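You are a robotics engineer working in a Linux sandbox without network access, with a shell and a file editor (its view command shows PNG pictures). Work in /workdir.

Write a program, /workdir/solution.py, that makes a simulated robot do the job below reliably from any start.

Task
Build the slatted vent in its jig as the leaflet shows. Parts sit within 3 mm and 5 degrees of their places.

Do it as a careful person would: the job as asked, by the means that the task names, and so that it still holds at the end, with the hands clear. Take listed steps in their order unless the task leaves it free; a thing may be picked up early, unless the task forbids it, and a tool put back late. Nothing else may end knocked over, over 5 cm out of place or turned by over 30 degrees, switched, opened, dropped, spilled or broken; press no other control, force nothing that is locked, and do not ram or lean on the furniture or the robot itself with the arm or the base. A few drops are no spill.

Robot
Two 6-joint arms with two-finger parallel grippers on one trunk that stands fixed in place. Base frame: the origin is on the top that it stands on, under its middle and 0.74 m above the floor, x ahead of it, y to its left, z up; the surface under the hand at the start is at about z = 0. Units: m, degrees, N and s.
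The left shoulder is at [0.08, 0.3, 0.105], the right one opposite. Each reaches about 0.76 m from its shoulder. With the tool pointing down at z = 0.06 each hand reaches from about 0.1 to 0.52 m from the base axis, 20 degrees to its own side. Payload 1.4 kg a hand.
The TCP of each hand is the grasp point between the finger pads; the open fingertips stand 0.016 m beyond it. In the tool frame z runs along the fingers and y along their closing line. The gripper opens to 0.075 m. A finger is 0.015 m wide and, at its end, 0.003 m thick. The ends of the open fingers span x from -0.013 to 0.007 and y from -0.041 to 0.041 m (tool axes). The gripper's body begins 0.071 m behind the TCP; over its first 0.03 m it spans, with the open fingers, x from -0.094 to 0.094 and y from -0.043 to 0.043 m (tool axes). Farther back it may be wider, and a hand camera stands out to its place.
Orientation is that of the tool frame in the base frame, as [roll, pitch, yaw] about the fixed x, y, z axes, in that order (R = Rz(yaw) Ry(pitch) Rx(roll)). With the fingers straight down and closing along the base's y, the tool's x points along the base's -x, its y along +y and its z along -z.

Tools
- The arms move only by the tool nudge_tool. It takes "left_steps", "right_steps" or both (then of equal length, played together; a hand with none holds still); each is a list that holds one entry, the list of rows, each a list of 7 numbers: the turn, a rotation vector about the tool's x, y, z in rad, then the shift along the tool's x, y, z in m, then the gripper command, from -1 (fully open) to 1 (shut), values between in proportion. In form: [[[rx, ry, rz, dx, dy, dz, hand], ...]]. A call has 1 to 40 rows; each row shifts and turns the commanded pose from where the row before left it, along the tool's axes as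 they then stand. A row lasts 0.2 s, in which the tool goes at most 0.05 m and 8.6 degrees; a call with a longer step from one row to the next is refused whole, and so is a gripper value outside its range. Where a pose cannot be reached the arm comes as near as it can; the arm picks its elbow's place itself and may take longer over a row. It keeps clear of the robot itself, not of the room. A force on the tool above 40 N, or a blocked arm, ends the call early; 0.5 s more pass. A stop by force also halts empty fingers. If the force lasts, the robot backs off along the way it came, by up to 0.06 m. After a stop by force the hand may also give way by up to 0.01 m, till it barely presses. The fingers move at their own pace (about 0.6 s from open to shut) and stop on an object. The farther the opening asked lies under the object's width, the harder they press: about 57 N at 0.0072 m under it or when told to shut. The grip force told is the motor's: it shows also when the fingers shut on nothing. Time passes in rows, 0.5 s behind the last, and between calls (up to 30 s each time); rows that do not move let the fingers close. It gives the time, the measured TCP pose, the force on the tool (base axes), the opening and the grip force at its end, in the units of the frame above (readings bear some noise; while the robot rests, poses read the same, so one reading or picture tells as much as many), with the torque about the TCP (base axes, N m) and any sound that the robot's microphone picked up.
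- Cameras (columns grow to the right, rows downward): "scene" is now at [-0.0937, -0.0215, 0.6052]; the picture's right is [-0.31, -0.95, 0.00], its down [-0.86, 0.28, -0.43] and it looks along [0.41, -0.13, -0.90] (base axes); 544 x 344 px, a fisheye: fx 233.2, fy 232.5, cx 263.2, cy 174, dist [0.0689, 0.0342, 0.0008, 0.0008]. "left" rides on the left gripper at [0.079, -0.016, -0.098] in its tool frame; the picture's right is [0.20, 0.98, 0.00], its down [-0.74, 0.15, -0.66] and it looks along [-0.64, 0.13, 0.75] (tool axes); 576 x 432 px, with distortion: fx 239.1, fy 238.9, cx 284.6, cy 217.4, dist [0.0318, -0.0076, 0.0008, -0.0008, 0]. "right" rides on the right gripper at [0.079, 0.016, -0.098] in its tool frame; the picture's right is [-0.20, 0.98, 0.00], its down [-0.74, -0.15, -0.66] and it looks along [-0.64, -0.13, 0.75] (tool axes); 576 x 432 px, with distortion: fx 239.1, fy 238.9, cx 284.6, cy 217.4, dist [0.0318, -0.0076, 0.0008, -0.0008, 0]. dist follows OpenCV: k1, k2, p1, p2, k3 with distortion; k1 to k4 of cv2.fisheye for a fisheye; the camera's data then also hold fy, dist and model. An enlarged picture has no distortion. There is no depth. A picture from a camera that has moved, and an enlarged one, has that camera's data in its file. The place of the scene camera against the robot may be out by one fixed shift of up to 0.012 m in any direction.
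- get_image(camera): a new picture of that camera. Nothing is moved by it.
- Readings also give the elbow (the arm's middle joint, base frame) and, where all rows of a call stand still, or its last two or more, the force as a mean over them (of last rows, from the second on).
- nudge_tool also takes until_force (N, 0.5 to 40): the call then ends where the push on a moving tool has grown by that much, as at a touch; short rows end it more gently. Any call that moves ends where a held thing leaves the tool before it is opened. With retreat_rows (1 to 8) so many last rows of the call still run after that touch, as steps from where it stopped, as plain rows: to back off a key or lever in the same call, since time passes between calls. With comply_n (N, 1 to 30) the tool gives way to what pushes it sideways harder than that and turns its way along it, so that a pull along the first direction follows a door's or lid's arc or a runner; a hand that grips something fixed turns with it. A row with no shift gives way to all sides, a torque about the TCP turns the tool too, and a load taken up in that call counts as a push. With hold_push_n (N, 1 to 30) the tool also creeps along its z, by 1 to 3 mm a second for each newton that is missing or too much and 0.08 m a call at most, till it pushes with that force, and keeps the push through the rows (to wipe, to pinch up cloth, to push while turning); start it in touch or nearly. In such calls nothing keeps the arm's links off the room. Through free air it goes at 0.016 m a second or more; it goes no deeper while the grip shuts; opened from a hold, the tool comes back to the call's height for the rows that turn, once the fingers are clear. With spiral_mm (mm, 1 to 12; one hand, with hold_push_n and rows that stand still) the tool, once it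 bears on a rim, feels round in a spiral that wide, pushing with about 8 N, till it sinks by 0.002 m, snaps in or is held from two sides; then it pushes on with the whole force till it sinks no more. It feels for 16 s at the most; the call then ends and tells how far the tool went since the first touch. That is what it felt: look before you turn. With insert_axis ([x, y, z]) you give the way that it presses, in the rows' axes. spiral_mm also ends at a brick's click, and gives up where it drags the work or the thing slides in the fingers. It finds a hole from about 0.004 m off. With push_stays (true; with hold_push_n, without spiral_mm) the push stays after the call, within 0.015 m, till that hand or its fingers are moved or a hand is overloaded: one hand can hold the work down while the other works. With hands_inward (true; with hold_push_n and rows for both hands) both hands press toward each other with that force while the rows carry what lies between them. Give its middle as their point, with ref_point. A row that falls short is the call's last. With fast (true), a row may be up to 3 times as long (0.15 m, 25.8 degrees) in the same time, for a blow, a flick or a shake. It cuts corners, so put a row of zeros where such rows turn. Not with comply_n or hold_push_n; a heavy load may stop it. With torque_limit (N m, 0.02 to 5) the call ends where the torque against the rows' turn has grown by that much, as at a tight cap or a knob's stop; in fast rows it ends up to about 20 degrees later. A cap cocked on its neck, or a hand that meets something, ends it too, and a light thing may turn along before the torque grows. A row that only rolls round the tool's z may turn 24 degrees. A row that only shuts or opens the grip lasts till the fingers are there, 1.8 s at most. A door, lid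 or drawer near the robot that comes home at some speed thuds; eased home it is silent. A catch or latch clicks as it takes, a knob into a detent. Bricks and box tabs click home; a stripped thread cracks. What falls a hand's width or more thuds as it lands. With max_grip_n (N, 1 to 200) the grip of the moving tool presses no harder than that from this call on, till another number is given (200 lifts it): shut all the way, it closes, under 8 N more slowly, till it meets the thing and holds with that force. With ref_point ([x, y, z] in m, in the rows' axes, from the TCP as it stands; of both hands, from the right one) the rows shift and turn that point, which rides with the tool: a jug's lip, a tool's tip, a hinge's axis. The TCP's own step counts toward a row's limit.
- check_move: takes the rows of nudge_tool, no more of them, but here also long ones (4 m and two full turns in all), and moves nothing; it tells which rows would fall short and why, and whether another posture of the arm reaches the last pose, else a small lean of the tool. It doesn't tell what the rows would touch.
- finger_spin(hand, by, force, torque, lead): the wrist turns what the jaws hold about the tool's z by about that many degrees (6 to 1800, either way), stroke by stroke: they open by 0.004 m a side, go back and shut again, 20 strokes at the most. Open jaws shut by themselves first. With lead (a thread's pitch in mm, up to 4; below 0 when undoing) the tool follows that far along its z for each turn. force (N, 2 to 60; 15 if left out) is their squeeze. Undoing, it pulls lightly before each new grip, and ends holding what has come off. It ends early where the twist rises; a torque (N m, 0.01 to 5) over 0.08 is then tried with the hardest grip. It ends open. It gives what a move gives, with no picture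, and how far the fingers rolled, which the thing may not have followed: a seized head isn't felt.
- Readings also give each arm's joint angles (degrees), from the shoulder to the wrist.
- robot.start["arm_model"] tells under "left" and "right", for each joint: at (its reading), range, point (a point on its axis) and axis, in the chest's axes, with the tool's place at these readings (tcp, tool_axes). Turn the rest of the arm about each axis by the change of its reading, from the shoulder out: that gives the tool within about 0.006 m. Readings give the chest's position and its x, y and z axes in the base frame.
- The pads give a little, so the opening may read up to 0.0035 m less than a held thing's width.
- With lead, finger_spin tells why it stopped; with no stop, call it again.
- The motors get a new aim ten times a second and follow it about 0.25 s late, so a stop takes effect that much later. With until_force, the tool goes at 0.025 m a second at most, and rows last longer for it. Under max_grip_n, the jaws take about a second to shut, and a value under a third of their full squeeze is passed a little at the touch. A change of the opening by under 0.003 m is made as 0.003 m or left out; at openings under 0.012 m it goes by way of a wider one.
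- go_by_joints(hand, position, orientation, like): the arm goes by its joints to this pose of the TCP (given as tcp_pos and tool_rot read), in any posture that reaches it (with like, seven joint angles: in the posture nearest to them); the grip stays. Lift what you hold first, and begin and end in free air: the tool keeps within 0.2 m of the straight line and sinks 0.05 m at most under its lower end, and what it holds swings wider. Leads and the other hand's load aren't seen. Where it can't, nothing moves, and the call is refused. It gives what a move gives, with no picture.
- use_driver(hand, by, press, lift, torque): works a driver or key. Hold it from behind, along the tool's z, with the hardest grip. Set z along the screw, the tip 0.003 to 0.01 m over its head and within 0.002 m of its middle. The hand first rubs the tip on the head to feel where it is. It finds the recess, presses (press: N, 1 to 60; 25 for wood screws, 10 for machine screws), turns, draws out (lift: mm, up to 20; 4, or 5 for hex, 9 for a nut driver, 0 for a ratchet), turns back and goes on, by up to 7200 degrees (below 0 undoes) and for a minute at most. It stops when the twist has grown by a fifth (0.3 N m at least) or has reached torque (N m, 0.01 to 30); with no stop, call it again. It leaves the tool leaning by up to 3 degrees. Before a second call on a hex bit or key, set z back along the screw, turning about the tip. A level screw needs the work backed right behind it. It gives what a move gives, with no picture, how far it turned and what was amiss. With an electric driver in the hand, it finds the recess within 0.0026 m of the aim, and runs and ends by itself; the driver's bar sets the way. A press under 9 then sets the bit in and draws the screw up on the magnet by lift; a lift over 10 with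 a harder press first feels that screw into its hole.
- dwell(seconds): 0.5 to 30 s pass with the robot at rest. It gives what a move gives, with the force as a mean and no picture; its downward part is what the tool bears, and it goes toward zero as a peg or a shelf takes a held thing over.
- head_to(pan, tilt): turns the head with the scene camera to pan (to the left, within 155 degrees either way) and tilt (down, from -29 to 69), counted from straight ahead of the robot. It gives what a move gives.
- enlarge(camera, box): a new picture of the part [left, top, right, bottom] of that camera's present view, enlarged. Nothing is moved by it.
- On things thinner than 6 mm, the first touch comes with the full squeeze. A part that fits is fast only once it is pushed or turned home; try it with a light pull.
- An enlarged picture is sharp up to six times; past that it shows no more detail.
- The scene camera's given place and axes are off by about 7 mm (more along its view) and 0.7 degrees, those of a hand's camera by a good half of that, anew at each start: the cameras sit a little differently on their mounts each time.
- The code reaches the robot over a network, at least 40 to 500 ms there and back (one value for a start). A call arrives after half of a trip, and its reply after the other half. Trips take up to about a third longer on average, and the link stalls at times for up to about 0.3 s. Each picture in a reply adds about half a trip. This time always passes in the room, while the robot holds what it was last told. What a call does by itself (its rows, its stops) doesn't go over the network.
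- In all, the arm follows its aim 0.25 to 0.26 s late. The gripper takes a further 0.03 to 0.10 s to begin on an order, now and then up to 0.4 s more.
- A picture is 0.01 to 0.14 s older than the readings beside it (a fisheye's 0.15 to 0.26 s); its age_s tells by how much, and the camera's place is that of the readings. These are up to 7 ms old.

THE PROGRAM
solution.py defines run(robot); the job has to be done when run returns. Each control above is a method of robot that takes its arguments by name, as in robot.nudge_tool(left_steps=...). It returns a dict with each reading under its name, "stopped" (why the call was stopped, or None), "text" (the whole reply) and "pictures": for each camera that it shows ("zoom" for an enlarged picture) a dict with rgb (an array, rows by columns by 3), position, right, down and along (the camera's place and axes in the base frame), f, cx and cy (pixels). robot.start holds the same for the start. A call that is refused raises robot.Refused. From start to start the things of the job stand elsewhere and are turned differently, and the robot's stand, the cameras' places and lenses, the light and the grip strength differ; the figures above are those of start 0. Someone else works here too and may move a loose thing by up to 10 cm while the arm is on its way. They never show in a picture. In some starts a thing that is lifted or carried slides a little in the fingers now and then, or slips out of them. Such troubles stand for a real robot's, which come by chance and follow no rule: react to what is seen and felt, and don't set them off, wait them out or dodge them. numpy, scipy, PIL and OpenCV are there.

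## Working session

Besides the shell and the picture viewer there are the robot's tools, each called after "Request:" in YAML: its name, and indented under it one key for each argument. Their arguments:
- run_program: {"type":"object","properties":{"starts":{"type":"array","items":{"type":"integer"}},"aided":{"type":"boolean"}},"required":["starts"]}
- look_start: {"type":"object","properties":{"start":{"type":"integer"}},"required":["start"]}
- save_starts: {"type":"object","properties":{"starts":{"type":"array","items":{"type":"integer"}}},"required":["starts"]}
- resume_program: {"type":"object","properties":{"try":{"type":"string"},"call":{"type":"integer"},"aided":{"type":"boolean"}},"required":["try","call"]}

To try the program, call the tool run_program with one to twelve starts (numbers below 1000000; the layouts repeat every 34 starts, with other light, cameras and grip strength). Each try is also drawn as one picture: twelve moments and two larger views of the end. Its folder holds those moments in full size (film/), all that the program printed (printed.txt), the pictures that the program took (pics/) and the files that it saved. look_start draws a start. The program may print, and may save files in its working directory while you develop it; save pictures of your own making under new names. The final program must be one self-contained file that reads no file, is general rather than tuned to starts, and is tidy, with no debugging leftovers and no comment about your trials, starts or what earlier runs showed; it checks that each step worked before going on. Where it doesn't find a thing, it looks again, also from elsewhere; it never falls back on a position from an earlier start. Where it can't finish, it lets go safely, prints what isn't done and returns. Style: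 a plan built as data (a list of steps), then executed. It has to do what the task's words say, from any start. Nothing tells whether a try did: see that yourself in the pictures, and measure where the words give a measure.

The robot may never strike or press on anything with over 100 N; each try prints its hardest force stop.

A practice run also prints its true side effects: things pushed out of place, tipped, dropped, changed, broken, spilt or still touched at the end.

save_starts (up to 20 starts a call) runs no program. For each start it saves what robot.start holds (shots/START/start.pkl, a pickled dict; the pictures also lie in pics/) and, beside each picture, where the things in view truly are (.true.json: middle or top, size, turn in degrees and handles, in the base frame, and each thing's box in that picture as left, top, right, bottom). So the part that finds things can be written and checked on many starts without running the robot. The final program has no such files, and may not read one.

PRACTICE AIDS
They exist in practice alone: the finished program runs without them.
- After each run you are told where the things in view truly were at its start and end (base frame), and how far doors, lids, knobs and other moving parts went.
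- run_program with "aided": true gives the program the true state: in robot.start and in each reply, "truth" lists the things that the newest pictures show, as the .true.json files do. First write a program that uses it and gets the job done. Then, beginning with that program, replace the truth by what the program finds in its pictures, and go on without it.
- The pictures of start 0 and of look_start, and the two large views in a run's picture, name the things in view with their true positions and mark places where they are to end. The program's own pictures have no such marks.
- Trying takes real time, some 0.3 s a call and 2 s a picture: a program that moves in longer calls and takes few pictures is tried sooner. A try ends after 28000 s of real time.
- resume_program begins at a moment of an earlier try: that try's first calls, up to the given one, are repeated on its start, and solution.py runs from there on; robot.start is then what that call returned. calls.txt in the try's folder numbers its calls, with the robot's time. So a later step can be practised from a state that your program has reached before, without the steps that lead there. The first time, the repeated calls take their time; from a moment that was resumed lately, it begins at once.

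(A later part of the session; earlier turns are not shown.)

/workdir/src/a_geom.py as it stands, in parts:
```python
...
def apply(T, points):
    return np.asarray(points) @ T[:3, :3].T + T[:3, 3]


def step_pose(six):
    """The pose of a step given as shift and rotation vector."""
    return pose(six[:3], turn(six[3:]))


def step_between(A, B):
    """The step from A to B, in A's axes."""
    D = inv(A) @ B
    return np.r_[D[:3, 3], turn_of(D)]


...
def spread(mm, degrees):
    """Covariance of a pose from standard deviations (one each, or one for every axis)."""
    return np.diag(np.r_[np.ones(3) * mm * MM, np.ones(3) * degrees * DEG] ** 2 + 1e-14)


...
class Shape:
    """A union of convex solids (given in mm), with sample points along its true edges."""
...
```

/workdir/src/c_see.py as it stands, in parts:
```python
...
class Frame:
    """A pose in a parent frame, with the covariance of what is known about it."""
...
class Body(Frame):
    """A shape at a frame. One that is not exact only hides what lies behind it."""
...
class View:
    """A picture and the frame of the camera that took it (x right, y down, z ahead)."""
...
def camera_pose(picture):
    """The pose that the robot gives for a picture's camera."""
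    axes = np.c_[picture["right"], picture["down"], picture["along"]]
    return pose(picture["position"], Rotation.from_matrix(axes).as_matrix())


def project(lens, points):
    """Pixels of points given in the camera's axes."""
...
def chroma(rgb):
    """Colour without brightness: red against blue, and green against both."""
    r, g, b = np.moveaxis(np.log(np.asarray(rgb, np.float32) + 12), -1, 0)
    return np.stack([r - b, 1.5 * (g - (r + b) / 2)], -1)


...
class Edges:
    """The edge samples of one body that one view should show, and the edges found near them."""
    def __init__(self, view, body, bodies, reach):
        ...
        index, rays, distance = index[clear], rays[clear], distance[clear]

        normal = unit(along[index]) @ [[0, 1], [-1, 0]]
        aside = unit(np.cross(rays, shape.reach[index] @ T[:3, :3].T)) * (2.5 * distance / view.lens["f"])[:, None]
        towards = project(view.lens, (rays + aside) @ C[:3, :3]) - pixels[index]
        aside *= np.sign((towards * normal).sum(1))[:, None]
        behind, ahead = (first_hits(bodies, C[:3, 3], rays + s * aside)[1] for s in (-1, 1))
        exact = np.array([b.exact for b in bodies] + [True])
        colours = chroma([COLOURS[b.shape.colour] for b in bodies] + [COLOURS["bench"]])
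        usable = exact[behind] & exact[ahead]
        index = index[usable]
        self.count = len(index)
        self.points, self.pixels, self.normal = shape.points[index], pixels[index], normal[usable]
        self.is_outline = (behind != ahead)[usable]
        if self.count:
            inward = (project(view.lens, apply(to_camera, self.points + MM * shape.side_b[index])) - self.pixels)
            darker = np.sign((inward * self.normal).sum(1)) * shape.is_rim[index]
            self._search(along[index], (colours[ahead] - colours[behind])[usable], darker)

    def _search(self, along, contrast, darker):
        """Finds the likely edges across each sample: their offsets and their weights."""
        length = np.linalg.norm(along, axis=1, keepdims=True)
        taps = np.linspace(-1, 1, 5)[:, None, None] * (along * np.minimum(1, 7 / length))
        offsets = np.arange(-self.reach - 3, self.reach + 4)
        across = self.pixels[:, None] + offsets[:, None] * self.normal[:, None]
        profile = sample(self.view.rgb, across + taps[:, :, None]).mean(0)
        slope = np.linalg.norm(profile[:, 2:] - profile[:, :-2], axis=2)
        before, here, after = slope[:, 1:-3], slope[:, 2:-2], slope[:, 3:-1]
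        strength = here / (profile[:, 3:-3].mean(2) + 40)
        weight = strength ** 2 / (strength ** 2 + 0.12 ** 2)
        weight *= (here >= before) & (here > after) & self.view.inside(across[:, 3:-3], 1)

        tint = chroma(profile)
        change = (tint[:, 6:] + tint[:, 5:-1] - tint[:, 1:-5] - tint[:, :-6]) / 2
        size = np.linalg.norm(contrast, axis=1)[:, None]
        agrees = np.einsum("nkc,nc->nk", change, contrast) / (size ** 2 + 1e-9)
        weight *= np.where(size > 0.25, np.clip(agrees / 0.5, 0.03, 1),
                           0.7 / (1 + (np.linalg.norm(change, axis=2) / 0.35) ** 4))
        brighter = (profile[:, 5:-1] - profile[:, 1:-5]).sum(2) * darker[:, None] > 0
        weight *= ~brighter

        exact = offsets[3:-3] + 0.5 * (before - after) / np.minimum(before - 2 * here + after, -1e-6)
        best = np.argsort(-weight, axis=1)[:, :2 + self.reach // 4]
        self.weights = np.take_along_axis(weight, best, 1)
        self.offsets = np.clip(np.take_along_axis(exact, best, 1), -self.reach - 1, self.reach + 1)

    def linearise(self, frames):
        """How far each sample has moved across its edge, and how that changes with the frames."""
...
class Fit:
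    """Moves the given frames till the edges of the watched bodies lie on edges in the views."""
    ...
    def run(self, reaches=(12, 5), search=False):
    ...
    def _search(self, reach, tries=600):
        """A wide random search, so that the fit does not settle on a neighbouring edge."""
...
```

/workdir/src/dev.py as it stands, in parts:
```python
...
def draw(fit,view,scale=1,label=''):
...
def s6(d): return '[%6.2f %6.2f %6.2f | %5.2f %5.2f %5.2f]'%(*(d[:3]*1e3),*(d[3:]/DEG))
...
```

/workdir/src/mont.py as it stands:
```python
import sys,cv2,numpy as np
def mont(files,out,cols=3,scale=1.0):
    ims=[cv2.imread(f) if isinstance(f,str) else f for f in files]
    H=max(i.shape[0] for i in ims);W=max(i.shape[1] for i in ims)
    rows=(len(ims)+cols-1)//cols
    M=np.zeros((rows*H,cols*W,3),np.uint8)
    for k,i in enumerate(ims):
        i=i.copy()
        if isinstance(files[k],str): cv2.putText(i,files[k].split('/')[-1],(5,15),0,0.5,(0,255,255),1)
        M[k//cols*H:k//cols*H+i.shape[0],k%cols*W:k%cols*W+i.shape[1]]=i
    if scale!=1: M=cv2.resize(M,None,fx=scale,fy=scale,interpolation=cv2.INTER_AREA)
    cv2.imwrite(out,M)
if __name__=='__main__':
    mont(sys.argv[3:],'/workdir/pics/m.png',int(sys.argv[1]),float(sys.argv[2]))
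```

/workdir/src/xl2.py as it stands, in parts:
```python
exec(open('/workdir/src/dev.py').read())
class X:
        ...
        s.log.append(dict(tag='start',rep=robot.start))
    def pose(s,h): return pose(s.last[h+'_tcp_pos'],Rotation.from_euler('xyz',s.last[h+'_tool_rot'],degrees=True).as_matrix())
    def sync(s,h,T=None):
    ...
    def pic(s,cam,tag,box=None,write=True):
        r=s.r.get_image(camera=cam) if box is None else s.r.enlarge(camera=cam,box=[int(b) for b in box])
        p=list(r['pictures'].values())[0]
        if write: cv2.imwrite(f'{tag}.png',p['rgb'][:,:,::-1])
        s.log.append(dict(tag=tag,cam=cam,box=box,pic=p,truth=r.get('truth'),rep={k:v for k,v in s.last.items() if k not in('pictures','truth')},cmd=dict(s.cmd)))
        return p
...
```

```bash
cd /workdir && python3 - <<'E'
s=open('src/c_see.py').read()
old=s[s.index("        colours = chroma([COLOURS[b.shape.colour]"):s.index("    def _search(self, along, contrast, darker):")]
new='''        colours = chroma([COLOURS[b.shape.colour] for b in bodies] + [COLOURS["bench"]])
        dark = np.array([b.shape.colour == "robot" for b in bodies] + [False], int)
        usable = exact[behind] & exact[ahead]
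        index, behind, ahead = index[usable], behind[usable], ahead[usable]
        self.count = len(index)
        self.points, self.pixels, self.normal = shape.points[index], pixels[index], normal[usable]
        self.is_outline = behind != ahead
        if self.count:
            inward = (project(view.lens, apply(to_camera, self.points + MM * shape.side_b[index])) - self.pixels)
            darker = np.sign((inward * self.normal).sum(1)) * shape.is_rim[index] + dark[ahead] - dark[behind]
            self._search(along[index], colours[ahead] - colours[behind], darker)

'''
s=s.replace(old,new)
old=s[s.index("        weight *= np.where(size > 0.25, np.clip(agrees"):s.index("        exact = offsets[3:-3] + 0.5")]
new='''        by_colour = np.where(size > 0.25, np.clip(agrees / 0.5, 0.03, 1),
                             0.7 / (1 + (np.linalg.norm(change, axis=2) / 0.35) ** 4))
        by_shade = (profile[:, 5:-1] - profile[:, 1:-5]).sum(2) * darker[:, None] < 0
        weight *= np.where(darker[:, None] != 0, by_shade, by_colour)

'''
s=s.replace(old,new)
open('src/c_see.py','w').write(s)
E
cat > /tmp/fb.py <<'E'
exec(open('/workdir/src/dev.py').read())
from scipy.spatial import cKDTree
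D.update(json.load(open('/tmp/D.json')))
L=pickle.load(open('/tmp/L6.pkl','rb')); GC=pickle.load(open('/tmp/gc.pkl','rb'))
def tp(r,h): return pose(r[h+'_tcp_pos'],Rotation.from_euler('xyz',r[h+'_tool_rot'],degrees=True).as_matrix())
G=dict(zt=16,x0=-6,x1=6.5,t0=2.5,zk=-13,k0=-30,k1=8,tk=6,zs=-52,s0=-62,s1=7,ts=25,ki=0,si=0,
       zb=-62,b0=-92,bi=4,bt=25.5,zc=-69,c1=7,c0=-30,ci=-35,d0=-92,d1=-55,
       r1=-4,r0=-88,ry=42,rz=-76)
try: G.update(json.load(open('/tmp/G.json')))
except Exception: pass
def ring(z,x0,x1,a,b): return box((x0,x1),(a,b),(z,))
def finger(G,s):
    g=G
    S=[np.vstack([ring(g['zt'],g['x0'],g['x1'],0,g['t0']),ring(g['zk'],g['k0'],g['k1'],0,g['tk'])]),
       np.vstack([ring(g['zk'],g['k0'],g['k1'],0,g['tk']),ring(g['zs'],g['s0'],g['s1'],0,g['ts'])]),
       box((g['b0'],g['s1']),(g['bi'],g['bt']),(g['zs'],g['zb']))]
    S.append(box((g['c0'],g['s1']) if s>0 else (g['b0'],g['d1']),(g['ci'],g['bt']),(g['zb'],g['zc'])))
    return Shape([x*[1,s,1] for x in S],'robot',pitch=3)
def palm(g): return Shape([box((g['r0'],g['r1']),(-g['ry'],g['ry']),(g['rz'],-92))],'robot',pitch=3)
MK={'A':lambda G:finger(G,-1),'B':lambda G:finger(G,1),'P':palm}
keys=[k for k in G if k not in('zt','ki','si','c1','d0')]
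SH={k:f(G) for k,f in MK.items()}
sets=[];frames=[]
def rig(tool,w): return [Body('A',SH['A'],pose((0,-w/2,0)),tool),Body('B',SH['B'],pose((0,w/2,0)),tool),Body('P',SH['P'],pose(),tool)]
for h in HANDS:
    tool=Frame(pose()); M=inv(tp(L[f'g{h[0]}0']['rep'],h))@camera_pose(L[f'g{h[0]}0']['pic'])
    cam=Frame(M.copy(),tool,spread((3,3,5),0.45)); cam.given=M; frames.append(cam); first=True
    for k in range(10):
        l=L[f'g{h[0]}{k}']; B=rig(tool,l['rep'][h+'_width']); v=View(l['pic'],cam)
        if first: Fit([v],B,B,[cam]).run((16,6),search=True); first=False
        sets.append((v,B,cam,1.0,f'g{h[0]}{k}'))
        sc=Frame(inv(GC[f'g{h[0]}{k}'])@GC[f'g{h[0]}{k}s'],cam)
        sets.append((View(L[f'g{h[0]}{k}s']['pic'],sc),B,cam,0.3,f'g{h[0]}{k}s'))
    for n in range(1,20):
        s=pickle.load(open(f'/workdir/shots/{n}/start.pkl','rb')); tool=Frame(pose())
        M=inv(tp(s,h))@camera_pose(s['pictures'][h]); cam=Frame(M.copy(),tool,spread((3,3,5),0.45)); cam.given=M; frames.append(cam)
        B=rig(tool,s[h+'_width']); v=View(s['pictures'][h],cam); Fit([v],B,B,[cam]).run((16,6),search=True)
        sets.append((v,B,cam,1.0,f's{n}{h[0]}'))
for it in range(8):
    SH={k:f(G) for k,f in MK.items()}
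    dP={}
    for k in MK:
        for q in keys:
            s=MK[k]({**G,q:G[q]+0.01}); i=cKDTree(s.points).query(SH[k].points)[1]; d=(s.points[i]-SH[k].points)/(0.01*MM); d[np.abs(d).max(1)>10]=0; dP[k,q]=d
    n=6*len(frames)+len(keys);H=np.zeros((n,n));g=np.zeros(n)
    for v,B,cam,wt,tag in sets:
        for b in B:b.shape=SH[b.name]
        for b in B:
            e=Edges(v,b,B,(10 if it<3 else 5)*(2 if wt<1 else 1))
            if not e.count: continue
            mv,J=e.linearise([cam,b]); idx=cKDTree(b.shape.points).query(e.points)[1]
            J=np.c_[J[:,:6],np.array([(J[:,6:9]*dP[b.name,q][idx]).sum(1)*MM for q in keys]).T]
            ii=np.r_[6*frames.index(cam)+np.arange(6),6*len(frames)+np.arange(len(keys))]
            odds=e.weights*np.exp(-0.5*(e.offsets/[4,4,3,2.5,2,1.5,1.2,1.2][it]/(2 if wt<1 else 1))**2);sh=odds/(odds.sum(1,keepdims=True)+0.08)*wt*np.where(e.is_outline,1,0.2)[:,None]
            H[np.ix_(ii,ii)]+=J.T@(J*sh.sum(1)[:,None]);g[ii]+=J.T@(sh*e.offsets).sum(1)
    for k,f in enumerate(frames):
        P=np.linalg.inv(f.cov);H[6*k:6*k+6,6*k:6*k+6]+=P;g[6*k:6*k+6]+=P@step_between(f.T,f.given)
    H[6*len(frames):,6*len(frames):]+=np.eye(len(keys))*0.3
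    s=np.linalg.solve(H,g)
    for k,f in enumerate(frames): f.T=f.T@step_pose(s[6*k:6*k+6])
    for k,q in enumerate(keys): G[q]+=s[6*len(frames)+k]
print({k:round(float(v),2) for k,v in G.items()}); json.dump({k:float(v) for k,v in G.items()},open('/tmp/G.json','w'))
for part in (frames[:20],frames[20:]):
    d=np.array([step_between(f.given,f.T) for f in part]); print(s6(d[0]),s6(d.mean(0)),s6(d.std(0)))
R=[]
for v,B,cam,wt,tag in sets:
    if tag in('gl8','gl9','gr8','gl8s','gl0s','gr5s'):
        f=Fit([v],B,B,[]).run((4,)); v.rgb=v.rgb*1.6; im=draw(f,v,1.6 if wt==1 else 1.15,tag)
        R.append(im[200:660,100:760] if wt==1 else im)
mont([R[i] for i in (1,3,5,0,2,4)],'/workdir/pics/m.png',3)
E
time python3 /tmp/fb.py
```

```text
{'zt': 16.0, 'x0': -5.85, 'x1': 6.66, 't0': 2.5, 'zk': -12.92, 'k0': -27.22, 'k1': 8.32, 'tk': 6.7, 'zs': -52.74, 's0': -52.71, 's1': 7.41, 'ts': 23.9, 'ki': 0.0, 'si': 0.0, 'zb': -62.8, 'b0': -92.84, 'bi': 4.41, 'bt': 24.2, 'zc': -68.92, 'c1': 7.0, 'c0': -29.57, 'ci': -34.51, 'd0': -92.0, 'd1': -47.16, 'r1': -3.19, 'r0': -87.66, 'ry': 40.32, 'rz': -75.68}
[  1.64   0.44  -5.64 | -0.41 -0.37 -0.42] [ -0.17   0.17   1.56 |  0.22  0.11 -0.21] [  2.76   1.77   3.36 |  0.52  0.70  0.38]
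[ -0.65  -0.62   3.39 |  0.32  0.77 -0.05] [  0.27  -1.30   2.15 |  0.34 -0.36  0.43] [  2.22   1.91   2.78 |  0.46  0.57  0.46]
real	0m10.593s
user	0m14.892s
sys	0m0.385s
```

View /workdir/pics/m.png

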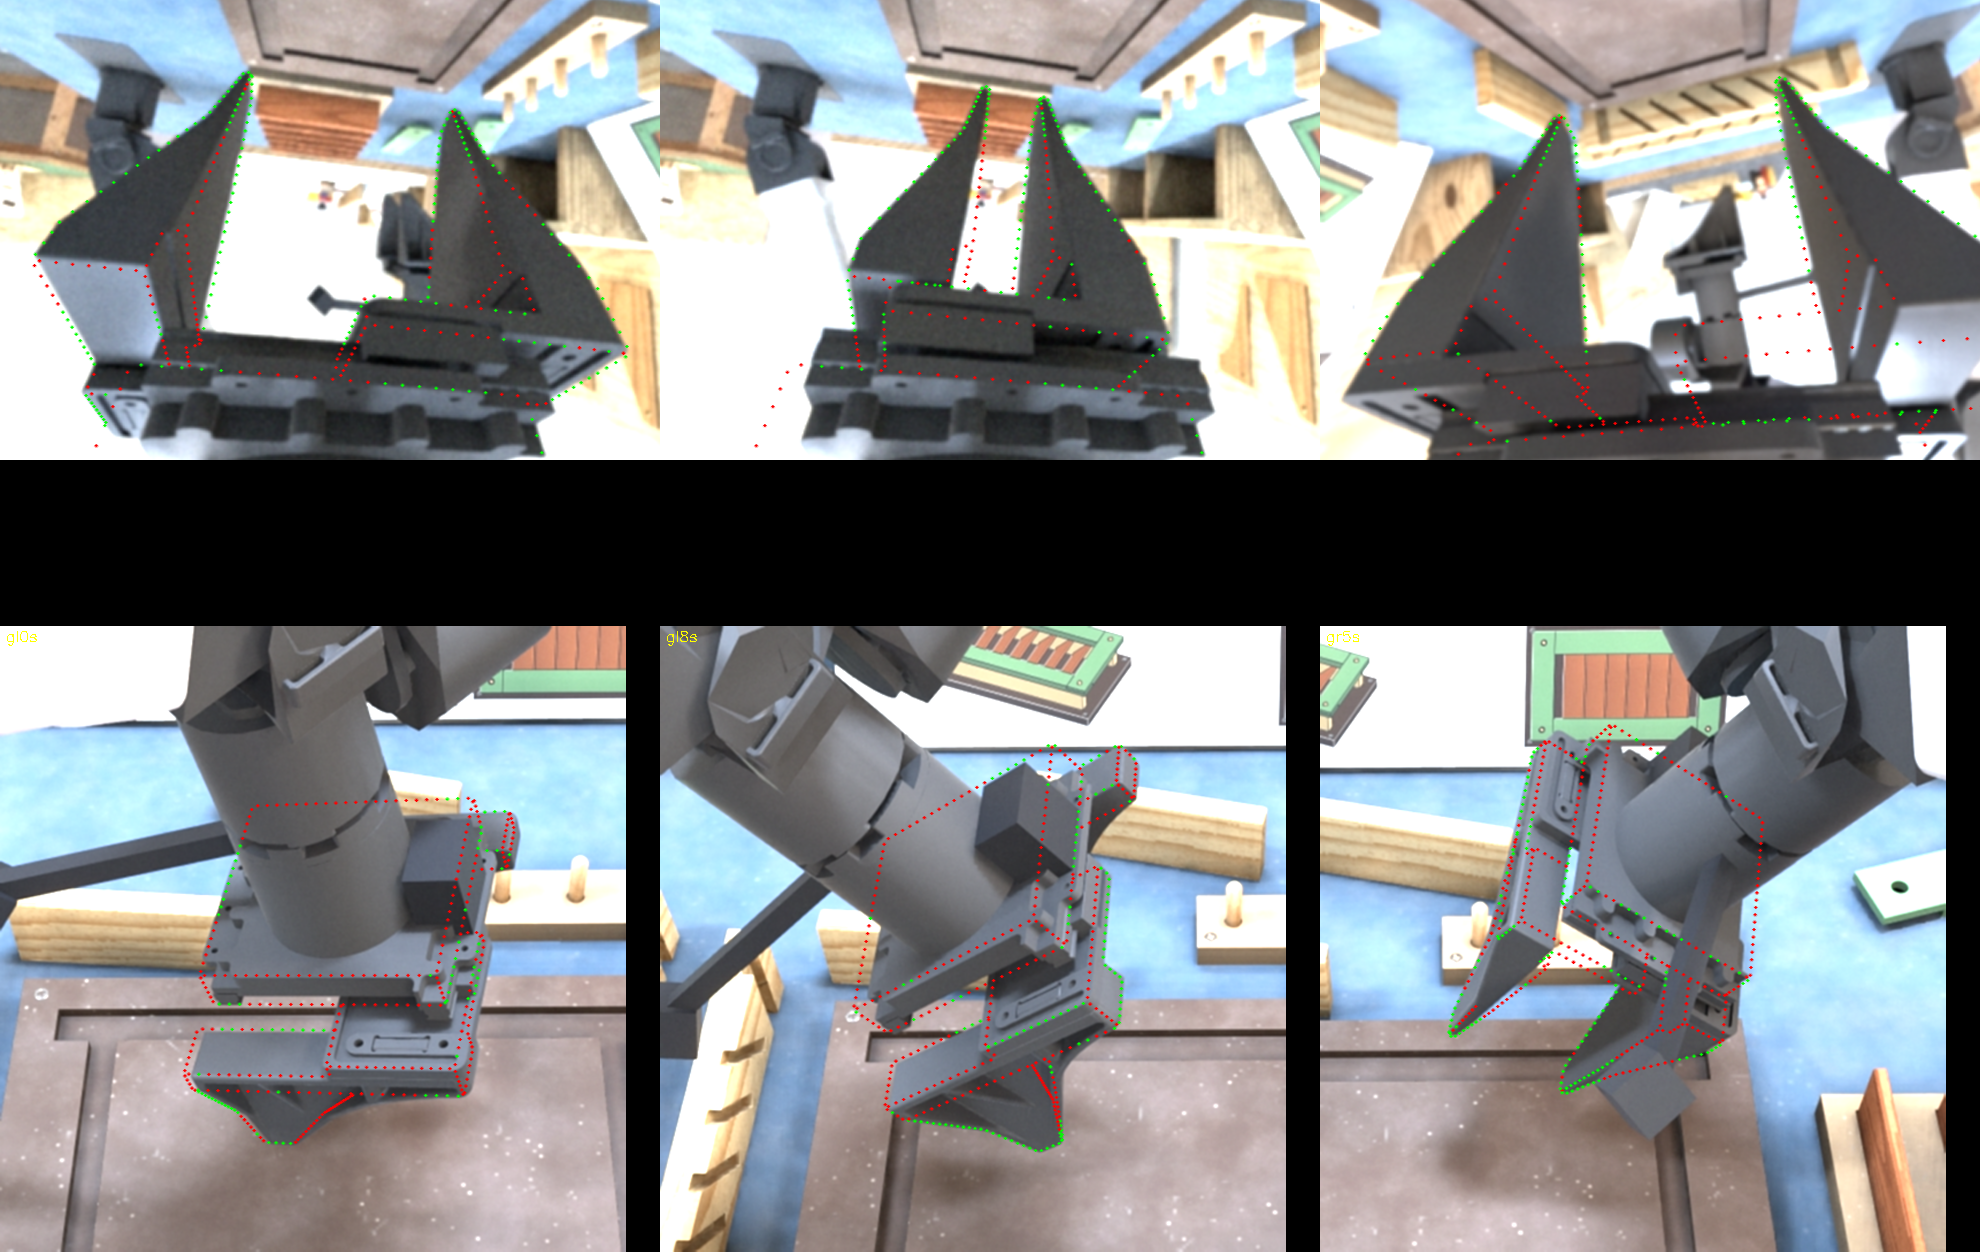

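```bash
cd /workdir && python3 - <<'E'
s=open('/tmp/fb.py').read()
s=s.replace("def finger(G,s):","def finger(G,s,long):")
s=s[:s.index("    S=[np.vstack([ring(g['zt']")]+'''    knee=ring(g['zk'],g['k0'],g['k1'],g['ki'],g['tk']); sh=ring(g['zs'],g['s0'],g['s1'],g['si'],g['ts'])
    S=[np.vstack([ring(g['zt'],g['x0'],g['x1'],0,g['t0']),knee]),np.vstack([knee,sh]),
       box((g['b0'],g['s1']),(g['si'],g['ts']),(g['zs'],g['zb']))]
    S.append(box((g['c0'],g['s1']) if long else (g['b0'],g['d1']),(g['ci'],g['ts']),(g['zb'],g['zc'])))
    return Shape([x*[1,s,1] for x in S],'robot',pitch=3)
'''+s[s.index("def palm"):]
s=s.replace("MK={'A':lambda G:finger(G,-1),'B':lambda G:finger(G,1),'P':palm}","MK={'Aleft':lambda G:finger(G,-1,0),'Bleft':lambda G:finger(G,1,1),'Aright':lambda G:finger(G,-1,1),'Bright':lambda G:finger(G,1,0),'P':palm}")
s=s.replace("('zt','ki','si','c1','d0')","('zt','bi','bt','c1','d0')")
s=s.replace("Body('A',SH['A']","Body('A'+h,SH['A'+h]").replace("Body('B',SH['B']","Body('B'+h,SH['B'+h]")
s=s.replace("def ring(","G.update(ki=1.5,si=4.0) if G['ki']==0 else 0\ndef ring(")
s=s.replace("('gl8','gl9','gr8','gl8s','gl0s','gr5s')","('gl8','gl1','gr9','gl8s','gl0s','gr5s')").replace("(1,3,5,0,2,4)","(1,3,5,0,2,4)")
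open('/tmp/fb.py','w').write(s)
E
python3 /tmp/fb.py; python3 /tmp/fb.py
```

```text
{'zt': 16.0, 'x0': -3.89, 'x1': 7.57, 't0': 2.72, 'zk': -13.24, 'k0': -29.05, 'k1': 8.7, 'tk': 7.21, 'zs': -52.59, 's0': -69.65, 's1': 8.07, 'ts': 24.23, 'ki': 0.88, 'si': 4.25, 'zb': -62.16, 'b0': -92.49, 'bi': 4.41, 'bt': 24.2, 'zc': -67.89, 'c1': 7.0, 'c0': -27.12, 'ci': -33.55, 'd0': -92.0, 'd1': -43.51, 'r1': -0.97, 'r0': -87.18, 'ry': 38.77, 'rz': -74.83}
[  2.73  -0.66  -5.72 | -0.54 -0.82 -0.22] [  0.27  -0.36  -0.12 |  0.08 -0.09 -0.19] [  2.78   2.25   3.27 |  0.62  0.55  0.37]
[ -0.52  -1.64   4.02 |  0.47  0.66 -0.04] [ -1.13  -0.64  -1.43 |  0.36  0.14  0.09] [  2.35   1.90   4.22 |  0.47  0.41  0.33]
{'zt': 16.0, 'x0': -4.9, 'x1': 6.6, 't0': 2.83, 'zk': -12.99, 'k0': -29.46, 'k1': 7.85, 'tk': 7.24, 'zs': -52.66, 's0': -71.55, 's1': 7.16, 'ts': 24.42, 'ki': 0.78, 'si': 4.41, 'zb': -61.95, 'b0': -93.12, 'bi': 4.41, 'bt': 24.2, 'zc': -67.67, 'c1': 7.0, 'c0': -27.64, 'ci': -33.48, 'd0': -92.0, 'd1': -44.52, 'r1': 0.44, 'r0': -88.07, 'ry': 36.74, 'rz': -74.6}
[  2.08   0.37  -5.73 | -0.39 -0.55 -0.11] [  0.21   0.31   0.97 |  0.29 -0.10 -0.05] [  2.80   2.34   3.98 |  0.40  0.43  0.28]
[ -0.25  -1.91   4.97 |  0.15  0.65 -0.05] [ -0.76  -0.25  -0.77 |  0.30  0.08  0.11] [  2.39   2.39   4.39 |  0.48  0.41  0.33]
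```

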